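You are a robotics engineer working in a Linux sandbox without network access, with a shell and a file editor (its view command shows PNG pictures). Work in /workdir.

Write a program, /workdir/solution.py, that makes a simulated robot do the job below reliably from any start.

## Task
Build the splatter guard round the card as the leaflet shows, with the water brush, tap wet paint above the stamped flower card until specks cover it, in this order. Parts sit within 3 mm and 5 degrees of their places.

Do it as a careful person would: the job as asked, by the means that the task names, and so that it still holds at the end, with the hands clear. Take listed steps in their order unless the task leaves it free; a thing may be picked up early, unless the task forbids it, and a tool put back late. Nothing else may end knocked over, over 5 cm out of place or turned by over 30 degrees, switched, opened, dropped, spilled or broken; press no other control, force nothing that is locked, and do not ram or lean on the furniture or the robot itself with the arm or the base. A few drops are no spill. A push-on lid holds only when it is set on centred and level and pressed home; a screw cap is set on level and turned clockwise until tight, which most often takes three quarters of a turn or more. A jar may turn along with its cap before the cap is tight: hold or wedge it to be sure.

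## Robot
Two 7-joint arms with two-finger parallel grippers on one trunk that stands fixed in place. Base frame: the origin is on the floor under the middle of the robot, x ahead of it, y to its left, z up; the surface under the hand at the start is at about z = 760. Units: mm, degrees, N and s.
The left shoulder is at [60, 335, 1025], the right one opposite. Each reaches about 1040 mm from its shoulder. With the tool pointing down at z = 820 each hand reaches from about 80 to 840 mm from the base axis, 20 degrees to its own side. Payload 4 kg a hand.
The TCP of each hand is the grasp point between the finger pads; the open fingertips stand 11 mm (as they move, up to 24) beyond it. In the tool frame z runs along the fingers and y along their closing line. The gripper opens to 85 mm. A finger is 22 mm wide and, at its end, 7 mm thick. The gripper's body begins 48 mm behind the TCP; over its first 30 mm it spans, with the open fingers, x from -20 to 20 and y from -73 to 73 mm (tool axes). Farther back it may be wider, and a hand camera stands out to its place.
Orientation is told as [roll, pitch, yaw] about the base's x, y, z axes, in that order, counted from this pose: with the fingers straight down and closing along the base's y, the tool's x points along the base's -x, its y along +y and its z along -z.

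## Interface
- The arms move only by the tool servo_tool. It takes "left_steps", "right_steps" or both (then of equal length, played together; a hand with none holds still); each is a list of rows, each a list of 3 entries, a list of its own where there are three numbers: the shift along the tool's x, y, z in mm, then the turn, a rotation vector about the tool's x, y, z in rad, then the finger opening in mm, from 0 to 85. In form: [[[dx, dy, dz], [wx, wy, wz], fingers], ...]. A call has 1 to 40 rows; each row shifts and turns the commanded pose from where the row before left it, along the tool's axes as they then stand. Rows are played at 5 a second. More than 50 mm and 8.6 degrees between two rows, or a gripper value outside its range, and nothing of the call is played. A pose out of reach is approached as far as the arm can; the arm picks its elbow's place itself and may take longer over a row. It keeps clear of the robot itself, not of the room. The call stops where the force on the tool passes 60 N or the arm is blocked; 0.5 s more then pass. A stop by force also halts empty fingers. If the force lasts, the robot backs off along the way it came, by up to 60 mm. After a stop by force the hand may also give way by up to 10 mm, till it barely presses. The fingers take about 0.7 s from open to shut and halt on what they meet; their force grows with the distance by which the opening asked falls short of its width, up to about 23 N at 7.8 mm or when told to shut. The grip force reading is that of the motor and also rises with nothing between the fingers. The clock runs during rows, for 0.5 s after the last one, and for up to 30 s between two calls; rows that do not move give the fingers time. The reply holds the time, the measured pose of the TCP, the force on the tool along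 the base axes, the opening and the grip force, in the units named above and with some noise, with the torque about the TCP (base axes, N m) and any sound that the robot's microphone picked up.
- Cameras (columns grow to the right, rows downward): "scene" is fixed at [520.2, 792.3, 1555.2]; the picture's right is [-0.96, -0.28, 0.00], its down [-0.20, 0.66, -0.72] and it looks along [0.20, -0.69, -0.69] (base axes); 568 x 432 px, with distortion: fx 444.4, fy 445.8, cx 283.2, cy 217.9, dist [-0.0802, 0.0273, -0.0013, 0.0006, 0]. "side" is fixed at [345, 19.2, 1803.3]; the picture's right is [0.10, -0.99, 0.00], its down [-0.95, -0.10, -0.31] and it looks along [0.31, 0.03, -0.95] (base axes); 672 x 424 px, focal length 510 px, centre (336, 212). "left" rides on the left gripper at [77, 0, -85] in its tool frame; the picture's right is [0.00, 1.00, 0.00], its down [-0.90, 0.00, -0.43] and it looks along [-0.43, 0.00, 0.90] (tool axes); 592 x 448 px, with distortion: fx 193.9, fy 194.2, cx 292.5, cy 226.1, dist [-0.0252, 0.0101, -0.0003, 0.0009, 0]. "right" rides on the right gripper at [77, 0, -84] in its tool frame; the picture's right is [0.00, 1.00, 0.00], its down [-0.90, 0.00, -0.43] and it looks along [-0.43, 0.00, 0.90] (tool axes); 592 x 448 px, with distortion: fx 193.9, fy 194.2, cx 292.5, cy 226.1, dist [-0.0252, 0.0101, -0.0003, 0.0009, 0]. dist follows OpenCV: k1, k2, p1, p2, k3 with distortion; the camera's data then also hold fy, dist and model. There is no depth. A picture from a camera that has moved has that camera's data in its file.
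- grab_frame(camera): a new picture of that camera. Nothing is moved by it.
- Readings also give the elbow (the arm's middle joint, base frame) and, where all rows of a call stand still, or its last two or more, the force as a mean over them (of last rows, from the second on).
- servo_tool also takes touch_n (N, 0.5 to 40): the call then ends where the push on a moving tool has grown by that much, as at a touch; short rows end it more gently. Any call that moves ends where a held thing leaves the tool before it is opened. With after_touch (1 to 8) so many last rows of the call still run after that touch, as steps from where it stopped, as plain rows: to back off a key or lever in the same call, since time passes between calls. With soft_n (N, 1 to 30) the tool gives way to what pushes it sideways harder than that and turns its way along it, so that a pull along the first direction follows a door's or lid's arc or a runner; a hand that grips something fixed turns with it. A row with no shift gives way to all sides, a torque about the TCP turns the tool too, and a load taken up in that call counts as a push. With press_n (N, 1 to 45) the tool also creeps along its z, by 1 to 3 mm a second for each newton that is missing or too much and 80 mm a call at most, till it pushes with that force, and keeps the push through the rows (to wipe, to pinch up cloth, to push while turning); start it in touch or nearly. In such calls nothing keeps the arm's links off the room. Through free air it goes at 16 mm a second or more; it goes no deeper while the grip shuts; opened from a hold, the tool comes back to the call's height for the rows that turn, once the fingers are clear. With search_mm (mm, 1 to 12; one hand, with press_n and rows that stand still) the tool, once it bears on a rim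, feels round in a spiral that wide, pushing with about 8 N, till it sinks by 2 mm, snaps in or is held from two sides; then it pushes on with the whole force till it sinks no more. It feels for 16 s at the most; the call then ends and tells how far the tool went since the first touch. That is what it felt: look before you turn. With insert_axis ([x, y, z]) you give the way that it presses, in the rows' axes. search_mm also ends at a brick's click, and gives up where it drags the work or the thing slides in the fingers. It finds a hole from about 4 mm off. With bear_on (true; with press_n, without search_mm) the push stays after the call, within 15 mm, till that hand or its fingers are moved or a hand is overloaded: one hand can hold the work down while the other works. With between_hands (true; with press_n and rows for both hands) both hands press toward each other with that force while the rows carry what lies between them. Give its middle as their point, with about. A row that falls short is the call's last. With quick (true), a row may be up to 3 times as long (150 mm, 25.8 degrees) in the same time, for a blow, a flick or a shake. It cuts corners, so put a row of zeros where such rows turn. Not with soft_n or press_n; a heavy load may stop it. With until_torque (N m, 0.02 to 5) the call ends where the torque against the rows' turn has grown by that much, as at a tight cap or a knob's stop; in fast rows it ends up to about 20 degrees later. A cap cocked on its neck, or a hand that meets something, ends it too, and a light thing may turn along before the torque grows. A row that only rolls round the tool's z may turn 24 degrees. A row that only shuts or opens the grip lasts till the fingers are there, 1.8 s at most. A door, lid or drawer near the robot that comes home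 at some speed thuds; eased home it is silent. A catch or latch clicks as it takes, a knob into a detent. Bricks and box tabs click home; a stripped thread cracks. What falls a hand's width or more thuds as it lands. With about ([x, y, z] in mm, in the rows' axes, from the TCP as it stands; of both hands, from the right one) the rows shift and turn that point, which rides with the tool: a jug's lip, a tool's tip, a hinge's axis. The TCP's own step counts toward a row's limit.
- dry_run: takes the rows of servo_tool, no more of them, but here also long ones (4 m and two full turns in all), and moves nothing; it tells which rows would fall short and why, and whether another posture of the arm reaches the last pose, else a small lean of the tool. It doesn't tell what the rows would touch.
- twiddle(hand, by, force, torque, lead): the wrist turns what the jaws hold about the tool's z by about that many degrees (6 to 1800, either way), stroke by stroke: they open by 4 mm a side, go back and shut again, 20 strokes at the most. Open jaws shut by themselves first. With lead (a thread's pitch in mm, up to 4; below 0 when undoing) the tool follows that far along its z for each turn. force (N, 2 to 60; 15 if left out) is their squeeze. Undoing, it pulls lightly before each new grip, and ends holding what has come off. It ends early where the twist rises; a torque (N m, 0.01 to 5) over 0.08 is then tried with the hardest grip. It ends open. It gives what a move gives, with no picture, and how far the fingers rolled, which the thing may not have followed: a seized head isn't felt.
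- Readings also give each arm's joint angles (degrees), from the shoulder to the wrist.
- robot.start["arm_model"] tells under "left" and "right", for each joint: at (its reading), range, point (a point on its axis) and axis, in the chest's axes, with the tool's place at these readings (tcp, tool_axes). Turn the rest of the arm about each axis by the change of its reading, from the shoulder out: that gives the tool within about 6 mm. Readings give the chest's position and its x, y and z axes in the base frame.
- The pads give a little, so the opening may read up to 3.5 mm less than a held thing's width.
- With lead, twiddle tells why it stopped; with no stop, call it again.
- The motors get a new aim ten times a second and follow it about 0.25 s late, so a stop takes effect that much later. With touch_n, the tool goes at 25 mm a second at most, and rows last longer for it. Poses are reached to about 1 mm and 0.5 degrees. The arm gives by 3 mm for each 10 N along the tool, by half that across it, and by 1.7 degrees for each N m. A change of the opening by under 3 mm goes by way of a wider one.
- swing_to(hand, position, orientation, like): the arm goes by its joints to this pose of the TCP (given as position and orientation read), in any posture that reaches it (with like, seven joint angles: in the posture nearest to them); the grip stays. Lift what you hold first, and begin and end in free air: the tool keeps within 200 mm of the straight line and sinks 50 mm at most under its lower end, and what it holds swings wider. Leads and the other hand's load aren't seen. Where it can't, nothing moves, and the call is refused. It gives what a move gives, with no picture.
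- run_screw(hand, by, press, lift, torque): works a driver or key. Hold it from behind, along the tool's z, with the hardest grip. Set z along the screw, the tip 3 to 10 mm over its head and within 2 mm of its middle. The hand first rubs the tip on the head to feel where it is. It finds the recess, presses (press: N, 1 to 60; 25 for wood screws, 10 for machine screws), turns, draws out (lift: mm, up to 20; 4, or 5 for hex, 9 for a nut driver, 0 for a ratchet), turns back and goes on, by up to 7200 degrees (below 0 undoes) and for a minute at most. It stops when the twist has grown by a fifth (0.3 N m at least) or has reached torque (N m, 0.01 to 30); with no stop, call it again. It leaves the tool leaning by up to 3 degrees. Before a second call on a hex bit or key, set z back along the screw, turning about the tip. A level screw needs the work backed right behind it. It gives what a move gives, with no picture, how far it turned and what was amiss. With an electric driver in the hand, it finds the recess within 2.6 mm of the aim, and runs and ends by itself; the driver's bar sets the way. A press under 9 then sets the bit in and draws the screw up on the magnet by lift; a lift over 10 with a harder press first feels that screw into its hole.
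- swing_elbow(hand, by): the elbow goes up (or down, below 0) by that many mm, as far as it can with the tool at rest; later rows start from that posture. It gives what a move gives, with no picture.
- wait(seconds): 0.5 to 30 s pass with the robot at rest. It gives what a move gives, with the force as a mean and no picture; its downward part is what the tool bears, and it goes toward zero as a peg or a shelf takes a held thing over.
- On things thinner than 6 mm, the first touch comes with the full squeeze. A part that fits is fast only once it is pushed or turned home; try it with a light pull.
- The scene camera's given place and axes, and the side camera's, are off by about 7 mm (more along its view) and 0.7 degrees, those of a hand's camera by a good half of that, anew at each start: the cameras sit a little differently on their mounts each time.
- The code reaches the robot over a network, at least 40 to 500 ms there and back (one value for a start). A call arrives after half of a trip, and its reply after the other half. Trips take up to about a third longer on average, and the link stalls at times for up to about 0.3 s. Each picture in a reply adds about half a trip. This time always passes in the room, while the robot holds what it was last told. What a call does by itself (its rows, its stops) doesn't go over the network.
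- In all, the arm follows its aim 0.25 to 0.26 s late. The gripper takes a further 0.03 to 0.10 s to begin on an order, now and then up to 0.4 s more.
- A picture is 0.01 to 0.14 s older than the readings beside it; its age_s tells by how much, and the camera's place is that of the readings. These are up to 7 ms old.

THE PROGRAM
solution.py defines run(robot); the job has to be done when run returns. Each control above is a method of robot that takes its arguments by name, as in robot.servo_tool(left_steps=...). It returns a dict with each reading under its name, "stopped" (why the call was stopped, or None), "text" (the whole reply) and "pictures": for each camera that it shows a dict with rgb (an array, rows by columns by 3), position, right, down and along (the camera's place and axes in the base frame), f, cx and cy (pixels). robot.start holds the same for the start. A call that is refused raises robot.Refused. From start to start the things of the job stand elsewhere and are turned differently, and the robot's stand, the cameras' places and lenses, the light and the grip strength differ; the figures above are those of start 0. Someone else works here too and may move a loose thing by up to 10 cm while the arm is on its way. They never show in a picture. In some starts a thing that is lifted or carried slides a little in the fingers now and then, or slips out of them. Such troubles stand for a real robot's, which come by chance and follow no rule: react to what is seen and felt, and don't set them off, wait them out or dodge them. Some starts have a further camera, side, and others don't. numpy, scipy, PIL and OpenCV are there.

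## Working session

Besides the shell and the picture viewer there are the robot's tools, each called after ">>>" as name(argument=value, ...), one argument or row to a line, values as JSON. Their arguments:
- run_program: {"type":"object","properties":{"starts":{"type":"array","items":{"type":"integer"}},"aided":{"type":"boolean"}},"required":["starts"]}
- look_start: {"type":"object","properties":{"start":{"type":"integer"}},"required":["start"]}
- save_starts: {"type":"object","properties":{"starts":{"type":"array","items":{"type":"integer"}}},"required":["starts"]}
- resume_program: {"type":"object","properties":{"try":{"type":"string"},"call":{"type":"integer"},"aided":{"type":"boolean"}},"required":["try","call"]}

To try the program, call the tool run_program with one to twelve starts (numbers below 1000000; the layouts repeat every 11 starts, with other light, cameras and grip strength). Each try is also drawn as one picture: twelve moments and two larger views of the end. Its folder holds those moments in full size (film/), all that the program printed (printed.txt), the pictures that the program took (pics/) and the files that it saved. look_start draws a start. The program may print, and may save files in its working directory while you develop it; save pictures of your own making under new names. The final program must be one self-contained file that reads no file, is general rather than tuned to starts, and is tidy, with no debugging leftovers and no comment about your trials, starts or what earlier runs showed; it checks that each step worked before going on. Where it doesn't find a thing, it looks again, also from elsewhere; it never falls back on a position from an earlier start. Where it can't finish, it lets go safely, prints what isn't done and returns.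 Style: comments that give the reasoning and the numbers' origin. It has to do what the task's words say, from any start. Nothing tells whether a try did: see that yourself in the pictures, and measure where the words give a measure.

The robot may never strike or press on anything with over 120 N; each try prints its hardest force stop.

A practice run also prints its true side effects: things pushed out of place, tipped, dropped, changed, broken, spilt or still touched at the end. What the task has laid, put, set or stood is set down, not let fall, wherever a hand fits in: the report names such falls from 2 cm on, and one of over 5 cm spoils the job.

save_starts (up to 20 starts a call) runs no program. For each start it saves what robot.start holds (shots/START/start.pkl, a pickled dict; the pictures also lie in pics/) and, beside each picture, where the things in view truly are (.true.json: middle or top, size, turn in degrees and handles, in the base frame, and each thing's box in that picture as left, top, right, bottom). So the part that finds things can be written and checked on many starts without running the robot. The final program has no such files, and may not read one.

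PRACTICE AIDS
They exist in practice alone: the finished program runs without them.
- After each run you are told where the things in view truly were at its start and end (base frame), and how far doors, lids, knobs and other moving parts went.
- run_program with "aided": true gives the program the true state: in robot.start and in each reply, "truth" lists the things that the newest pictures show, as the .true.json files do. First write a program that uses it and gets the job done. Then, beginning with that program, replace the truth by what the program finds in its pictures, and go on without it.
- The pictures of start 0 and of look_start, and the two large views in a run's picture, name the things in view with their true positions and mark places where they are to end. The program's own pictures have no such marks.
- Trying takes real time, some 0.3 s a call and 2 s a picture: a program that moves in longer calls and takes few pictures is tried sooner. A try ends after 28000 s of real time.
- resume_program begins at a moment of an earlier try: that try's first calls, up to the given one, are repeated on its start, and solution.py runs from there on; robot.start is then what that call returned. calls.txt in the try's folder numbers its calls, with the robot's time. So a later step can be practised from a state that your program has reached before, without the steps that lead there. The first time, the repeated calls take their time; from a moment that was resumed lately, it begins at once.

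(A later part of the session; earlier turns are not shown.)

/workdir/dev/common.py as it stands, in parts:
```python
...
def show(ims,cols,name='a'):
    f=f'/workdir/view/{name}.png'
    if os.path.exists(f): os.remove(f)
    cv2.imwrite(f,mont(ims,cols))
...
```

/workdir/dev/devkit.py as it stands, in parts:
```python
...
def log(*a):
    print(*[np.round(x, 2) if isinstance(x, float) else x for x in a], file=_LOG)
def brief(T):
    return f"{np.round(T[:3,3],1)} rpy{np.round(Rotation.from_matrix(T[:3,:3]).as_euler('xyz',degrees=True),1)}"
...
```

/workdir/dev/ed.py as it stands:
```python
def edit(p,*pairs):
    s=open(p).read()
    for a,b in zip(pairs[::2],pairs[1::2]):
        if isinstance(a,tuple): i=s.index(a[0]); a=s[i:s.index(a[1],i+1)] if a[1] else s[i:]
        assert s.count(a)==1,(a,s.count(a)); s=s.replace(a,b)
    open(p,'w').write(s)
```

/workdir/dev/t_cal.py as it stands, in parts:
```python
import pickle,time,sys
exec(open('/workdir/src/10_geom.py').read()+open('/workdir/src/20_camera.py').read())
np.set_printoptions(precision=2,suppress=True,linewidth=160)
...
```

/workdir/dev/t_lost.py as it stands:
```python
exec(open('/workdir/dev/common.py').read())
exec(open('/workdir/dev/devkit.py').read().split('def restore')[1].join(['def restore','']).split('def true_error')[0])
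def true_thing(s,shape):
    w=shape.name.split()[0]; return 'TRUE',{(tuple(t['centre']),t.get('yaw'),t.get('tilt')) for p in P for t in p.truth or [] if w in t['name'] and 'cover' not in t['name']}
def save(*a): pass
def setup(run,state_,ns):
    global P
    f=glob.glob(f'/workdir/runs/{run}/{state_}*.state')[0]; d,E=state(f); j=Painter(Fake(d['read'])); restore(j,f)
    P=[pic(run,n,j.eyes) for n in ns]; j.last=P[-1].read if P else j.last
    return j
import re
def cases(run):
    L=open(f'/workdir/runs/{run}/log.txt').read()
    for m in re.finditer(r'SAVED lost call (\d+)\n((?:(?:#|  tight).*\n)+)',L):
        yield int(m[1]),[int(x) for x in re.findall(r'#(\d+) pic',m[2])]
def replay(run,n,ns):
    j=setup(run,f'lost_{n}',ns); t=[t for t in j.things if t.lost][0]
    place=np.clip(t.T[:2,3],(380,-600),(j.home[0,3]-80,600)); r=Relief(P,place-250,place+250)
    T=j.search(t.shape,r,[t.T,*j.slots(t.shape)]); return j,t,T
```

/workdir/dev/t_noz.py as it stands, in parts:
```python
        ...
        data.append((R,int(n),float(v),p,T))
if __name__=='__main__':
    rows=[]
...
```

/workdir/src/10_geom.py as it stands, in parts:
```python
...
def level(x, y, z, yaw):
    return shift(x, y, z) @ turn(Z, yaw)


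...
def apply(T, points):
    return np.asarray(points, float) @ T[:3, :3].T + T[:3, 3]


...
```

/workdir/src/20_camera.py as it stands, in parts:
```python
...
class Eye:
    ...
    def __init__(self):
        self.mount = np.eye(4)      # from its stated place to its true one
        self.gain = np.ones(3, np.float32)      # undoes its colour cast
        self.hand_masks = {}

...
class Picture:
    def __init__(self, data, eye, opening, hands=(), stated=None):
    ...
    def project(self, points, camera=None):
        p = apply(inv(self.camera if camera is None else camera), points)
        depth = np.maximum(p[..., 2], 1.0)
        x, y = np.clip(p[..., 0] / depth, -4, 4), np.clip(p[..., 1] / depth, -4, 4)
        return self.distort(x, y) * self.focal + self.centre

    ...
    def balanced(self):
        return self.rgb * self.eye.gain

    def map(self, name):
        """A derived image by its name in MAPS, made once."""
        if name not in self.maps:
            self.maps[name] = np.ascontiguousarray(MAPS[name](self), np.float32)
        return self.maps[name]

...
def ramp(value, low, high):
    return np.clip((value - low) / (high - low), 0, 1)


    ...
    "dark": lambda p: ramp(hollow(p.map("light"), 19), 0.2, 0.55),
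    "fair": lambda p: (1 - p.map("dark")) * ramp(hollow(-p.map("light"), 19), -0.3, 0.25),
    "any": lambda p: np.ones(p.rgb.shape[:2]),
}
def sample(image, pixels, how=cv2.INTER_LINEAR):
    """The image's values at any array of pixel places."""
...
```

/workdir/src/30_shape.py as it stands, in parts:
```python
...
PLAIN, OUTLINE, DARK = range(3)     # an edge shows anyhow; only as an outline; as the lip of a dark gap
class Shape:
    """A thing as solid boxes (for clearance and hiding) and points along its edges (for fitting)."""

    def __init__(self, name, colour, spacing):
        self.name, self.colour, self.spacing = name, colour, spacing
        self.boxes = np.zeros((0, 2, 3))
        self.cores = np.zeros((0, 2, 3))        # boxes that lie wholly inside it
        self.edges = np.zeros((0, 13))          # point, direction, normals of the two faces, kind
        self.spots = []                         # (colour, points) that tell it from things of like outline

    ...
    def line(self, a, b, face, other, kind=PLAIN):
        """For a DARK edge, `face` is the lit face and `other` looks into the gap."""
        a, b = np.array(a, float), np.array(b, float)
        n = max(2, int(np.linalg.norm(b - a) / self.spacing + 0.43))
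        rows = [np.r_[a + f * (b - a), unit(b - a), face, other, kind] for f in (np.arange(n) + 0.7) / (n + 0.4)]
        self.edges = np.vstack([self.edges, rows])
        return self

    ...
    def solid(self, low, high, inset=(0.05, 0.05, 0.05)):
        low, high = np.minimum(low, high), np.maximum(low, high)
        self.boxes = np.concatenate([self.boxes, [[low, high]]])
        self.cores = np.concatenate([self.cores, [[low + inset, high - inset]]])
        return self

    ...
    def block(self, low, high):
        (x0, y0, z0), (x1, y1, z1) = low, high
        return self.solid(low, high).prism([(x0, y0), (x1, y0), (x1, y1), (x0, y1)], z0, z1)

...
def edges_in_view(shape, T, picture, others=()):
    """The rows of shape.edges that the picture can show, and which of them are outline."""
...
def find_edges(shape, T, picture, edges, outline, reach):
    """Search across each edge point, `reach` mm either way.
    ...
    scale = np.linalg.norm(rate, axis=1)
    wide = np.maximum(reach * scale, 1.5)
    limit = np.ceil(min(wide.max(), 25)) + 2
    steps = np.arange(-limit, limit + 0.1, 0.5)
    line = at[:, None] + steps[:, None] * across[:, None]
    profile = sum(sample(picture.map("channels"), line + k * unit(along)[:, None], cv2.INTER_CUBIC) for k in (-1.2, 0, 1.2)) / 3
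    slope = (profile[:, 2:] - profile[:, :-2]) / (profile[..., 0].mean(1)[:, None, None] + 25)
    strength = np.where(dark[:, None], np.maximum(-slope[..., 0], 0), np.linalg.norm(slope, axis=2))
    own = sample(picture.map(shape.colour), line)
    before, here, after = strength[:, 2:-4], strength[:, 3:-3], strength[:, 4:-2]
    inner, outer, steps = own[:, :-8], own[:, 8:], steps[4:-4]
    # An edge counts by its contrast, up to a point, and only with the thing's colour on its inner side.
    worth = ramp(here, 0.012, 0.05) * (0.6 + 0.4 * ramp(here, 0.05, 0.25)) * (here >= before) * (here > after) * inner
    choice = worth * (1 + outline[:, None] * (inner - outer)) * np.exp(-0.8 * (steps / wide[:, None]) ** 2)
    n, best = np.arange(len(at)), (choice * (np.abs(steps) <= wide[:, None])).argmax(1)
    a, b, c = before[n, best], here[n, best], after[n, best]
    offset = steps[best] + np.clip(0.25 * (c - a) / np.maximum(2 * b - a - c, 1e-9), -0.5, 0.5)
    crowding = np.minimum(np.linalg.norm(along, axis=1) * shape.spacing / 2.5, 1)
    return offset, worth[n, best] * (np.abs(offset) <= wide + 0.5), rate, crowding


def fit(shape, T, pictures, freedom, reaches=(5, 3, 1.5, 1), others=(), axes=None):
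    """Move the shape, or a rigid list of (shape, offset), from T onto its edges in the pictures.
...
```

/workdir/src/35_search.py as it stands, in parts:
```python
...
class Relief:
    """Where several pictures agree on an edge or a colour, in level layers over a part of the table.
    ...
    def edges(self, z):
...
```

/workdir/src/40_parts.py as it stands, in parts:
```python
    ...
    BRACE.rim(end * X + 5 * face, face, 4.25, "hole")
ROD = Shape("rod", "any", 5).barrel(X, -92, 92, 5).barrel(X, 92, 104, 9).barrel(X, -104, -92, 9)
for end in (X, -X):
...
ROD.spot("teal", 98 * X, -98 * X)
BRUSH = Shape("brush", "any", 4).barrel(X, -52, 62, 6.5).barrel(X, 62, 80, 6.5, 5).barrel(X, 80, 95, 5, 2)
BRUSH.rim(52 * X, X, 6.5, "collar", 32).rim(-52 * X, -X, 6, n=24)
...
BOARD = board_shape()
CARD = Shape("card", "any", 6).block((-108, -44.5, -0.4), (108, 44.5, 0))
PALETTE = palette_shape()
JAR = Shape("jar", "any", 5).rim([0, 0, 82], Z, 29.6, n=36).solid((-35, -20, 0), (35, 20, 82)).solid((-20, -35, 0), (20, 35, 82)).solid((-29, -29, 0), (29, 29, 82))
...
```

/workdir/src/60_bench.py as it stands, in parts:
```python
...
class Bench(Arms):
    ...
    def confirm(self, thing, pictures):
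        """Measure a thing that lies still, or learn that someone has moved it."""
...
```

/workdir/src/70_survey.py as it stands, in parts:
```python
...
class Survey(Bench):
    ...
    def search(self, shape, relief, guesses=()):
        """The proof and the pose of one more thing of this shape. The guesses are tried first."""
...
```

View /workdir/start0/pics/000_side.png

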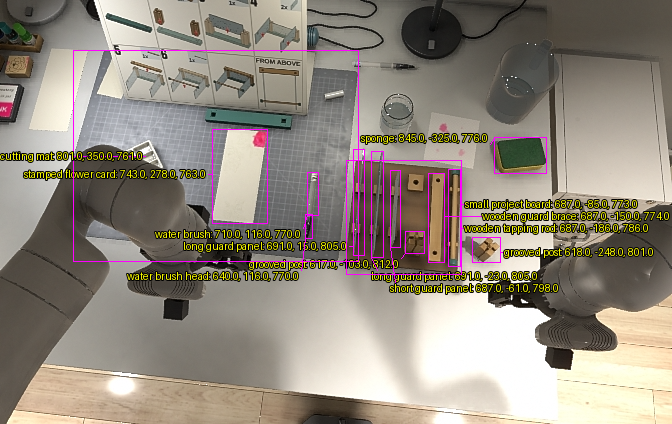

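```bash
cd /workdir; cat > /tmp/e1.py <<'EOF'
exec(open('dev/ed.py').read())
edit('src/20_camera.py','''    "any": lambda p''','''    # The card is brighter than what lies round it, and wider than the mat's grid lines.
    "paper": lambda p: ramp(ndimage.grey_opening(p.map("light"), 5) - ndimage.minimum_filter(p.map("light"), 13), 0.12, 0.25),
    "any": lambda p''')
edit('src/40_parts.py','''CARD = Shape("card", "any", 6).block((-108, -44.5, -0.4), (108, 44.5, 0))
''','''CARD = Shape("card", "paper", 6).solid((-108, -44.5, -0.4), (108, 44.5, 0))
for side in (1, -1):
    CARD.line((-108, 44.5 * side, 0), (108, 44.5 * side, 0), Z, side * Y, DARK)
    CARD.line((108 * side, -44.5, 0), (108 * side, 44.5, 0), Z, side * X, DARK)
''')
EOF
python3 /tmp/e1.py
cat > dev/t_card.py <<'EOF'
exec(open('/workdir/dev/t_lost.py').read())
for run in sys.argv[1:]:
    L=open(f'/workdir/runs/{run}/log.txt').read().split('\n')
    for i,l in enumerate(L):
        if l.startswith('  refit card'):
            ns=[int(re.match(r'#(\d+)',x)[1]) for x in L[:i] if ' pic left' in x][-1:]
            sv=[x for x in L[i:] if x.startswith('SAVED')]
            if not sv: sv=[x for x in L[:i] if x.startswith('SAVED')][::-1]
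            w=sv[0].split(); j=setup(run,f'{w[1]}_{w[3]}',ns)
            tr=[(t['centre'],t['yaw']) for t in P[0].truth if 'flower card' in t['name']]
            print(run,ns,l[:110]); print('   true',tr)
            try: j.confirm(j.card,P); print('   ',brief(j.card.T))
            except Trouble as e: print('   ',e)
EOF
python3 dev/t_card.py 072_start107 072_start132 072_start134 072_start136 072_start138 072_start140 072_start142 072_start111 2>&1 | cut -c1-200
```

```text
Traceback (most recent call last):
  File "/workdir/dev/t_card.py", line 10, in <module>
    tr=[(t['centre'],t['yaw']) for t in P[0].truth if 'flower card' in t['name']]
                     ~^^^^^^^
KeyError: 'yaw'
```

```bash
cd /workdir; sed -i "s/t\['yaw'\])/t.get('yaw'))/" dev/t_card.py; python3 dev/t_card.py 072_start107 072_start132 072_start134 072_start136 072_start138 072_start140 072_start142 072_start111 2>&1 | cut -c1-170
```

```text
072_start107 [150]   refit card [ 0.13  0.25 -0.   -0.   -0.    0.11] 0.92 rival []
   true [([643.0, 279.0, 763.0], None)]
  refit card [ 0.04 -0.    0.01 -0.   -0.   -0.01] 0.81 rival []
    [643.7 278.9 763.6] rpy[0.  0.  0.6]
072_start107 [188]   refit card [ 1.65 -0.47  0.   -0.   -0.   -0.48] 0.63 rival []
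   true [([585.0, 248.0, 763.0], None)]
  refit card [ 0.04 -1.77 -0.    0.   -0.    1.1 ] 0.32 rival [(array([ 0.03, -5.6 ,  0.  , -0.02,  0.01, -1.43]), 0.5)]
    [645.4 272.8 763.6] rpy[ 0.   0.  -1.3]
072_start107 [294]   refit card [-1.   -0.05 -0.01 -0.    0.   -0.1 ] 0.62 rival [(array([56.82, -0.09, -0.03,  0.  ,  0.01, -0.0
   true [([584.0, 249.0, 763.0], None)]
  refit card [-0.17 -0.49  0.   -0.    0.    0.54] 0.22 rival []
    the card is not where it was
072_start107 [663]   refit card [-0.13 -0.1  -0.01 -0.    0.   -0.03] 0.63 rival [(array([57.16, -0.04, -0.05,  0.  ,  0.01,  0.0
   true [([584.0, 249.0, 763.0], None)]
  refit card [-0.19 -0.39  0.    0.    0.    0.39] 0.22 rival []
    the card is not where it was
072_start132 [259]   refit card [-0.02  0.09  0.01  0.   -0.    0.03] 1.0 rival []
   true [([743.0, 278.0, 763.0], None)]
  refit card [ 0.02 -0.03  0.02 -0.   -0.   -0.03] 0.95 rival []
    [743.4 278.5 763.5] rpy[ 0.  -0.1  0.4]
072_start132 [512]   refit card [ 0.01  0.2   0.02  0.   -0.   -0.05] 1.0 rival []
   true [([743.0, 278.0, 763.0], None)]
  refit card [ 0.02  0.17  0.03 -0.   -0.01 -0.08] 0.96 rival []
    [743.4 278.7 763.5] rpy[ 0.  -0.1  0.4]
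072_start134 [217]   refit card [ 0.73  0.28 -0.06 -0.   -0.    0.09] 1.0 rival []
   true [([693.0, 179.0, 763.0], None)]
  refit card [ 0.03 -0.04 -0.03 -0.   -0.   -0.04] 0.94 rival []
    [693.8 178.6 763.4] rpy[0.1 0.  0.5]
072_start134 [480]   refit card [-0.26  0.01 -0.04 -0.   -0.    0.03] 1.0 rival []
   true [([693.0, 179.0, 763.0], None)]
  refit card [-0.24 -0.05 -0.03 -0.   -0.01 -0.01] 0.95 rival []
    [693.6 178.6 763.4] rpy[0.1 0.  0.5]
072_start136 [228]   refit card [-0.23 -0.02 -0.   -0.    0.    0.07] 1.0 rival []
   true [([693.0, 228.0, 763.0], None)]
  refit card [ 0.02 -0.04  0.01 -0.   -0.   -0.04] 0.94 rival []
    [692.8 228.4 763.9] rpy[-0.  -0.   0.5]
072_start136 [596]   refit card [ 0.34  0.34  0.02  0.   -0.    0.03] 1.0 rival []
   true [([693.0, 228.0, 763.0], None)]
  refit card [ 0.36  0.32  0.03  0.   -0.    0.02] 0.95 rival []
    [693.1 228.7 763.9] rpy[-0.  -0.   0.6]
072_start138 [198]   refit card [ 0.12  0.16  0.02  0.   -0.    0.03] 1.0 rival []
   true [([643.0, 228.0, 763.0], None)]
  refit card [ 0.04 -0.02  0.03 -0.   -0.   -0.02] 0.93 rival []
    [643.4 228.6 763.7] rpy[-0.  -0.1  0.5]
072_start138 [513]   refit card [-0.26  0.01  0.02 -0.   -0.   -0.03] 1.0 rival []
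   true [([643.0, 228.0, 763.0], None)]
  refit card [-0.18 -0.03  0.03 -0.   -0.   -0.06] 0.93 rival []
    [643.1 228.5 763.7] rpy[-0.  -0.1  0.4]
072_start140 [219]   refit card [-0.26 -0.25  0.03  0.   -0.   -0.03] 1.0 rival []
   true [([643.0, 279.0, 763.0], None)]
  refit card [ 0.02 -0.02  0.04  0.   -0.01 -0.02] 0.93 rival []
    [643.3 278.2 763.6] rpy[ 0.  -0.1  0.6]
072_start140 [493]   refit card [ 0.08  0.3   0.05 -0.   -0.   -0.04] 1.0 rival []
   true [([643.0, 279.0, 763.0], None)]
  refit card [ 0.07  0.28  0.05  0.   -0.   -0.08] 0.95 rival []
    [643.3 278.5 763.6] rpy[-0.  -0.1  0.5]
072_start142 [211]   refit card [ 0.52 -0.12 -0.    0.   -0.01 -0.02] 1.0 rival []
   true [([643.0, 228.0, 763.0], None)]
  refit card [ 0.05 -0.03  0.01  0.   -0.01 -0.02] 0.95 rival []
    [643.9 228.4 763.5] rpy[ 0.  -0.   0.5]
072_start142 [539]   refit card [-0.02  0.06 -0.04  0.   -0.    0.05] 1.0 rival []
   true [([643.0, 228.0, 763.0], None)]
  refit card [ 0.01  0.04 -0.03  0.   -0.    0.02] 0.94 rival []
    [643.8 228.4 763.5] rpy[ 0.  -0.   0.5]
072_start111 [225]   refit card [-0.39 -0.31 -0.03 -0.    0.    0.04] 1.0 rival []
   true [([643.0, 278.0, 763.0], None)]
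  refit card [ 0.02 -0.03 -0.01 -0.   -0.   -0.03] 0.95 rival []
    [643.  278.1 764. ] rpy[0.  0.  0.6]
072_start111 [683]   refit card [ 0.21 -0.27 -0.04 -0.   -0.   -0.16] 1.0 rival []
   true [([643.0, 278.0, 763.0], None)]
  refit card [ 0.24 -0.31 -0.02 -0.   -0.01 -0.21] 0.95 rival []
    [643.3 277.8 763.9] rpy[ 0.  -0.   0.4]
```

```bash
cd /workdir; cat > /tmp/e2.py <<'EOF'
exec(open('dev/ed.py').read())
edit('src/20_camera.py','''    "fair": lambda p''','''    "black": lambda p: ramp(ndimage.maximum_filter(ndimage.grey_opening(p.map("light"), 3), 11) - p.map("light"), 0.2, 0.45),
    "fair": lambda p''')
edit('src/30_shape.py','''    def __init__(self, name, colour, spacing):
        self.name, self.colour, self.spacing = name, colour, spacing
''','''    def __init__(self, name, colour, spacing, ends=("any", np.inf)):
        self.name, self.colour, self.spacing = name, colour, spacing
        self.ends = ends                        # another colour, and from how far along x it has that
''','''    own = sample(picture.map(shape.colour), line)
''','''    at_end = np.abs(edges[:, 0]) > shape.ends[1]
    own = sample(picture.map(shape.colour), line)
    own[at_end] = sample(picture.map(shape.ends[0]), line[at_end])
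''','''    crowding = np.minimum(np.linalg.norm(along, axis=1) * shape.spacing / 2.5, 1)
''','''    # Points that crowd in the picture count less; a coloured end, which nothing else resembles, counts double.
    crowding = np.minimum(np.linalg.norm(along, axis=1) * shape.spacing / 2.5, 1) * (1 + at_end)
''')
edit('src/40_parts.py','Shape("rod", "any", 5)','Shape("rod", "any", 5, ("teal", 92.5))','Shape("brush", "any", 4)','Shape("brush", "any", 4, ("black", 52.5))')
EOF
python3 /tmp/e2.py
grep -n "SAVED lost\|search brush\|tumbled brush\|  found\|refit brush\|MISHAP" runs/072_start133/log.txt runs/072_start136/log.txt runs/072_start111/log.txt | grep -v "  found.*\(rail\)" | sed -n '1,200p' | grep -i "brush\|lost\|MISHAP" | cut -c10-190
```

```text
start133/log.txt:31:search brush 0.89 [609.9 115.3 768.8] rpy[ -0.6   0.3 179.8]
start133/log.txt:290:MISHAP the brace left the left hand
start133/log.txt:291:SAVED lost call 179
start133/log.txt:352:MISHAP the left hand has no clear way
start133/log.txt:357:MISHAP the left hand has no clear way
start133/log.txt:362:MISHAP the left hand has no clear way
start133/log.txt:370:SAVED lost call 227
start133/log.txt:407:MISHAP the brace left the right hand
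start133/log.txt:408:SAVED lost call 248
start133/log.txt:543:  refit brush [-0.14 -0.44 -0.02 -0.   -0.    0.12] 0.72 rival [(array([-55.13,  -0.65,  -0.11,  -0.  ,  -0.  ,   0.21]), 0.79)]
start133/log.txt:551:MISHAP the fingers missed the brush
start133/log.txt:553:SAVED lost call 328
start133/log.txt:563:search brush 0.8 [611.5 159.6 770.2] rpy[  4.3   0.2 180. ]
start133/log.txt:564:tumbled brush 0.81 [609.5 159.7 770.3] rpy[ -1.9   0.3 180. ]
start133/log.txt:570:  refit brush [ 0.11  0.1  -0.03 -0.   -0.02  0.21] 0.92 rival []
start133/log.txt:582:  refit brush [-0.39 -0.01 -0.55 -0.   -0.64  0.02] 0.82 rival []
start133/log.txt:597:MISHAP the brush left the left hand
start133/log.txt:598:SAVED lost call 360
start133/log.txt:607:search brush 0 
start133/log.txt:608:tumbled brush 0.41 [571.9 539.1 778.2] rpy[ -0.2  -2.2 -60.1]
start133/log.txt:618:search brush 0.34 [462.1 268.1 775.1] rpy[  0.5   5.2 -74.1]
start133/log.txt:619:tumbled brush 0.47 [590.7 518.4 823. ] rpy[-1.8 36.7 48.4]
start133/log.txt:631:search brush 0.56 [470.5 242.9 769. ] rpy[ -0.9   0.3 -70.2]
start133/log.txt:632:tumbled brush 0.59 [470.6 243.  768.9] rpy[ -1.1   1.9 -69.7]
start133/log.txt:642:search brush 0 
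start133/log.txt:643:tumbled brush 0.41 [572.5 545.5 789.8] rpy[ -0.3   1.2 -64.1]
start133/log.txt:653:search brush 0.57 [470.6 243.1 768.5] rpy[ -0.1   0.9 -70.8]
start133/log.txt:654:tumbled brush 0.58 [470.5 243.2 769. ] rpy[  0.9   1.3 -70.8]
start133/log.txt:664:search brush 0 
start133/log.txt:665:tumbled brush 0.44 [599.8 494.9 779.5] rpy[  0.6   1.2 131.1]
start133/log.txt:675:search brush 0.33 [525.6 107.4 778.6] rpy[ -0.3   0.9 116.9]
start133/log.txt:676:tumbled brush 0.41 [459.  233.  795.9] rpy[  0.5  19.2 -59.3]
start133/log.txt:686:search brush 0 
start133/log.txt:687:tumbled brush 0.41 [611.7 482.1 779.7] rpy[  0.6   2.4 131.1]
start136/log.txt:31:search brush 0.86 [659.6  66.  770.4] rpy[  -0.1    0.7 -179.9]
start136/log.txt:394:  refit brush [-0.93  0.61 -0.01  0.   -0.   -0.19] 0.87 rival []
start136/log.txt:407:  refit brush [ 0.9  -0.05 -0.51 -0.   -1.05  0.03] 0.71 rival []
start136/log.txt:420:MISHAP the brush left the left hand
start136/log.txt:421:SAVED lost call 252
start136/log.txt:431:search brush 0.25 [634.4 439.7 766.6] rpy[ -0.2  -3.4 117.1]
start136/log.txt:432:tumbled brush 0.37 [621.  490.2 781.2] rpy[  0.5  -0.2 -61.4]
start136/log.txt:442:search brush 0.31 [633.  429.9 768.6] rpy[ -0.    1.9 112.7]
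start136/log.txt:443:tumbled brush 0.35 [646.6 444.5 788.2] rpy[  0.   -1.2 135. ]
start136/log.txt:453:search brush 0.64 [459.5 108.  769.7] rpy[  0.4   1.9 -69.2]
start136/log.txt:454:tumbled brush 0.64 [459.5 108.  769.7] rpy[  0.4   1.9 -69.2]
start136/log.txt:464:search brush 0.3 [764.4 702.8 763.1] rpy[-0.4  3.5 87.6]
start136/log.txt:465:tumbled brush 0.41 [619.2 490.3 777.6] rpy[ -0.   -4.6 -57.5]
start136/log.txt:475:search brush 0.61 [459.1 107.4 767.8] rpy[  2.3   0.6 -69. ]
start136/log.txt:476:tumbled brush 0.62 [459.2 107.4 767.9] rpy[  1.5   0.7 -69. ]
start136/log.txt:483:  refit brush [-0.11 -0.2  -0.01 -0.01  0.    0.29] 0.58 rival []
start136/log.txt:497:  refit brush [ 2.1   0.   -2.01  0.   -0.36  0.01] 0.5 rival [(array([ 1.58, -0.48, -2.67, -0.03, -2.52,  0.61]), 0.72)]
start136/log.txt:860:MISHAP the hands were held up: out of reach
start136/log.txt:906:  refit brush [-0.64 -0.04 -0.94 -0.    0.16  0.07] 0.77 rival []
start136/log.txt:921:  refit brush [-0.2   0.04 -0.58  0.   -0.47 -0.03] 0.92 rival []
start136/log.txt:926:  refit brush [ 0.04  0.2  -0.01 -0.   -0.   -0.28] 0.9 rival [(array([ 0.16,  0.2 , -0.41, -0.  , -0.08, -0.27]), 0.94)]
start111/log.txt:31:search brush 0.94 [610.3 115.8 770.2] rpy[  2.   -0.1 179.4]
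start111/log.txt:387:  refit brush [-0.72 -0.11  0.01  0.    0.02  0.5 ] 0.86 rival []
start111/log.txt:403:MISHAP the right arm does not reach
start111/log.txt:419:MISHAP the right arm does not reach
start111/log.txt:435:MISHAP the right arm does not reach
start111/log.txt:439:  refit brush [ 0.29  0.   -1.62 -0.   -0.33 -0.  ] 0.47 rival [(array([  2.96,   0.03, -13.92,   0.  ,  -0.8 ,  -0.2 ]), 0.88)]
start111/log.txt:443:SAVED lost call 272
start111/log.txt:454:search brush 0.59 [429.6 165.8 763.8] rpy[ -0.5  -2.2 -90.2]
start111/log.txt:455:tumbled brush 0.69 [429.1 165.1 766.9] rpy[  6.6   0.4 -89.9]
start111/log.txt:465:search brush 0.72 [429.1 166.3 767.8] rpy[ -3.9   0.5 -89.7]
start111/log.txt:466:tumbled brush 0.74 [429.4 166.  766. ] rpy[ -6.4  -0.9 -90.1]
start111/log.txt:472:  refit brush [ 1.89 -0.82 -0.12  0.01 -0.08  0.68] 0.59 rival [(array([ 9.84, -0.39, -0.14,  0.02, -0.13,  1.22]), 0.66)]
start111/log.txt:483:  refit brush [ 0.15  0.03 -0.48 -0.    0.73 -0.05] 0.77 rival [(array([ 0.13, -0.09, -0.64, -0.01,  0.92, -0.41]), 0.82)]
start111/log.txt:773:MISHAP the brush left the left hand
start111/log.txt:774:SAVED lost call 487
start111/log.txt:784:search brush 0.87 [512.9 284.5 769.7] rpy[ -2.   -0.4 -49.9]
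start111/log.txt:789:  refit brush [-1.54 -0.53 -0.   -0.    0.   -0.06] 0.83 rival []
start111/log.txt:800:  refit brush [ 0.48  0.1  -0.63 -0.   -0.21  0.1 ] 0.77 rival []
start111/log.txt:813:  refit brush [ 1.69 -0.32  0.21 -0.    0.32  0.5 ] 0.8 rival []
start111/log.txt:1041:  refit brush [-0.73  0.05 -0.67  0.   -0.48 -0.06] 0.79 rival []
start111/log.txt:1054:  refit brush [-0.13 -0.15 -1.57 -0.    0.72 -0.04] 0.56 rival [(array([ 0.34, -0.71, -0.93,  0.01,  2.72,  0.29]), 0.89)]
start111/log.txt:1059:  refit brush [-0.49  0.67 -0.01  0.    0.   -0.21] 0.88 rival []
```

```bash
cd /workdir; cat > dev/t_brush.py <<'EOF'
exec(open('/workdir/dev/t_lost.py').read())
import multiprocessing as mp, io, contextlib
def rounds(run,n):
    L=open(f'/workdir/runs/{run}/log.txt').read().split(f'SAVED lost call {n}\n')[1]
    out=[];cur=[]
    for l in L.split('\n'):
        m=re.match(r'#(\d+) pic',l)
        if m: cur.append(int(m[1]))
        if l.startswith('search'): out.append(cur);cur=[]
        if l.startswith(('plan','=====')): break
    return out
steps = [(0, 0), (-140, 0), (0, -220), (0, 220), (-140, -220), (-140, 220), (-70, -440), (-70, 440)]
def one(a):
    run,n,k,ns=a; b=io.StringIO()
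    with contextlib.redirect_stdout(b):
        j=setup(run,f'lost_{n}',ns); t=[t for t in j.things if t.lost][0]
        place=np.clip(t.T[:2,3]+steps[k],(380,-600),(j.home[0,3]-80,600)); r=Relief(P,place-250,place+250)
        print(run,n,k,place); j.search(t.shape,r,[t.T])
    return b.getvalue()
jobs=[(r,n,k,ns) for r,n in (('072_start133',328),('072_start133',360),('072_start136',252),('072_start111',272),('072_start111',487)) for k,ns in enumerate(rounds(r,n))]
with mp.Pool(4) as p:
    for o in p.map(one,jobs): print(' | '.join(l[:62] for l in o.split('\n') if l and not l.startswith('  found')))
EOF
nproc; time python3 dev/t_brush.py
```

```text
2
072_start133 328 0 [609.99 115.75] | search brush 0.8 [611.4 159.7 770.2] rpy[ -0.9   0.3 180. ]
072_start133 360 0 [536.88 436.93] | search brush 0  | tumbled brush 0.45 [556.  562.9 782.5] rpy[  1.8  12.4 -61.9]
072_start133 360 1 [396.88 436.93] | search brush 0.37 [462.1 269.  776.3] rpy[  0.8   5.8 -74.4] | tumbled brush 0.52 [590.3 517.8 823.2] rpy[-2.4 37.2 48.8]
072_start133 360 2 [536.88 216.93] | search brush 0.57 [470.5 243.  768.4] rpy[ -1.    2.4 -69.7] | tumbled brush 0.58 [470.6 243.  768.7] rpy[  1.1   2.6 -69.8]
072_start133 360 3 [536.88 600.  ] | search brush 0  | tumbled brush 0.4 [704.3 796.1 806.6] rpy[ 0.5 27.9 12.3]
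072_start133 360 4 [396.88 216.93] | search brush 0.6 [470.5 243.1 768.8] rpy[ -0.1   1.6 -70.9] | tumbled brush 0.63 [468.5 243.  770.1] rpy[  0.8  -3.3 -68.1]
072_start133 360 5 [396.88 600.  ] | search brush 0  | tumbled brush 0.42 [598.3 495.6 780. ] rpy[ -0.2  10.5 128.9]
072_start133 360 6 [466.88  -3.07] | search brush 0.38 [524.9 107.5 777.6] rpy[ -0.    0.1 116.3] | tumbled brush 0.43 [467.9 223.8 810.7] rpy[  2.7  33.4 -62.6]
072_start133 360 7 [466.88 600.  ] | search brush 0  | tumbled brush 0.42 [610.1 488.8 780.7] rpy[  0.1  11.3 132.7]
072_start136 252 0 [570.83 347.6 ] | search brush 0.27 [634.5 439.4 766.9] rpy[ -0.1  -4.9 117.4] | tumbled brush 0.4 [620.9 486.2 806.5] rpy[  0.1  29.9 -59.7]
072_start136 252 1 [430.83 347.6 ] | search brush 0.36 [651.7 408.8 766.1] rpy[  0.4  -1.4 116.8] | tumbled brush 0.4 [578.  497.5 820. ] rpy[  5.6  40.4 -34. ]
072_start136 252 2 [570.83 127.6 ] | search brush 0.68 [459.4 108.2 769.6] rpy[ -0.1   1.7 -69.1] | tumbled brush 0.69 [459.5 107.9 769.3] rpy[  0.7   1.5 -69.1]
072_start136 252 3 [570.83 567.6 ] | search brush 0.34 [763.1 703.9 764.6] rpy[-0.4  0.9 89.6] | tumbled brush 0.4 [742.8 739.5 835.1] rpy[ 2.6 44.3 71.2]
072_start136 252 4 [430.83 127.6 ] | search brush 0.67 [459.  107.5 767.7] rpy[  2.5   0.5 -68.9] | tumbled brush 0.67 [459.  107.5 767.7] rpy[  2.5   0.5 -68.9]
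072_start111 272 0 [429.13 163.28] | search brush 0.71 [429.  166.8 769.1] rpy[  9.    1.3 -89.9] | tumbled brush 0.72 [429.3 166.4 767.5] rpy[-12.    0.3 -90. ]
072_start111 272 1 [380.   163.28] | search brush 0.76 [429.1 166.4 767.9] rpy[ -7.    0.4 -89.7] | tumbled brush 0.78 [429.2 166.1 766. ] rpy[  8.8  -0.7 -89.9]
072_start111 487 0 [531.88 347.27] | search brush 0.85 [513.  284.5 769.7] rpy[  0.6  -0.4 -49.9]
real	0m40.206s
user	1m17.926s
sys	0m0.890s
```

```bash
cd /workdir; cat > dev/t_b2.py <<'EOF'
exec(open('/workdir/dev/t_lost.py').read())
def drawq(p,shape,T,size=420,others=()):
    q=p.project(apply(T,shape.edges[:,:3])); q=np.clip(q,0,[591,447]);c=(q.min(0)+q.max(0))/2;r=(q.max(0)-q.min(0)).max()/2+22
    k=size/(2*r);M=np.array([[k,0,-(c[0]-r)*k],[0,k,-(c[1]-r)*k]])
    im=cv2.warpAffine(np.clip(p.balanced(),0,255).astype(np.uint8)[...,::-1].copy(),M,(size,size),flags=cv2.INTER_CUBIC)
    e,o=edges_in_view(shape,T,p,others)
    if len(e)>5:
        off,w,_,cr=find_edges(shape,T,p,e,o,1); g=ramp(w,.05,.4)*ramp(np.abs(off),1.3,.7)
        for a,k in zip(p.project(apply(T,e[:,:3]))@M[:,:2].T+M[:,2],g): cv2.circle(im,(int(a[0]*8),int(a[1]*8)),8,(0,255*k,255*(1-k)),-1,cv2.LINE_AA,3)
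    return im
if __name__=='__main__':
    L=open('/workdir/runs/072_start133/log.txt').read().split('\n')
    ns=[int(re.match(r'#(\d+)',l)[1]) for l in L[619:631] if ' pic' in l]
    j=setup('072_start133','lost_360',ns); T=level(470.5,243,768.4,-69.7)
    T,s=fit(BRUSH,T,P,(2,2,2,2,2,2)); print(brief(T),s,true_thing(j,BRUSH))
    ims=[drawq(p,BRUSH,T) for p in P]
    ns=[int(re.match(r'#(\d+)',l)[1]) for l in L[553:563] if ' pic' in l]
    j=setup('072_start133','lost_328',ns); T=level(611.4,159.7,770,180)
    T,s=fit(BRUSH,T,P,(2,2,2,2,2,2)); print(brief(T),s)
    show(ims+[drawq(p,BRUSH,T) for p in P],4)
EOF
python3 dev/t_b2.py
```

```text
[470.5 242.9 768.1] rpy[ -0.2   2.  -69.5] 0.561637089034452 ('TRUE', {((497.0, 178.0, 770.0), 24.0, 90), ((510.0, 149.0, 770.0), None, None), ((469.0, 242.0, 770.0), 24.0, 90)})
[611.5 159.7 770.2] rpy[ -0.    0.3 179.9] 0.8004401281162101
```

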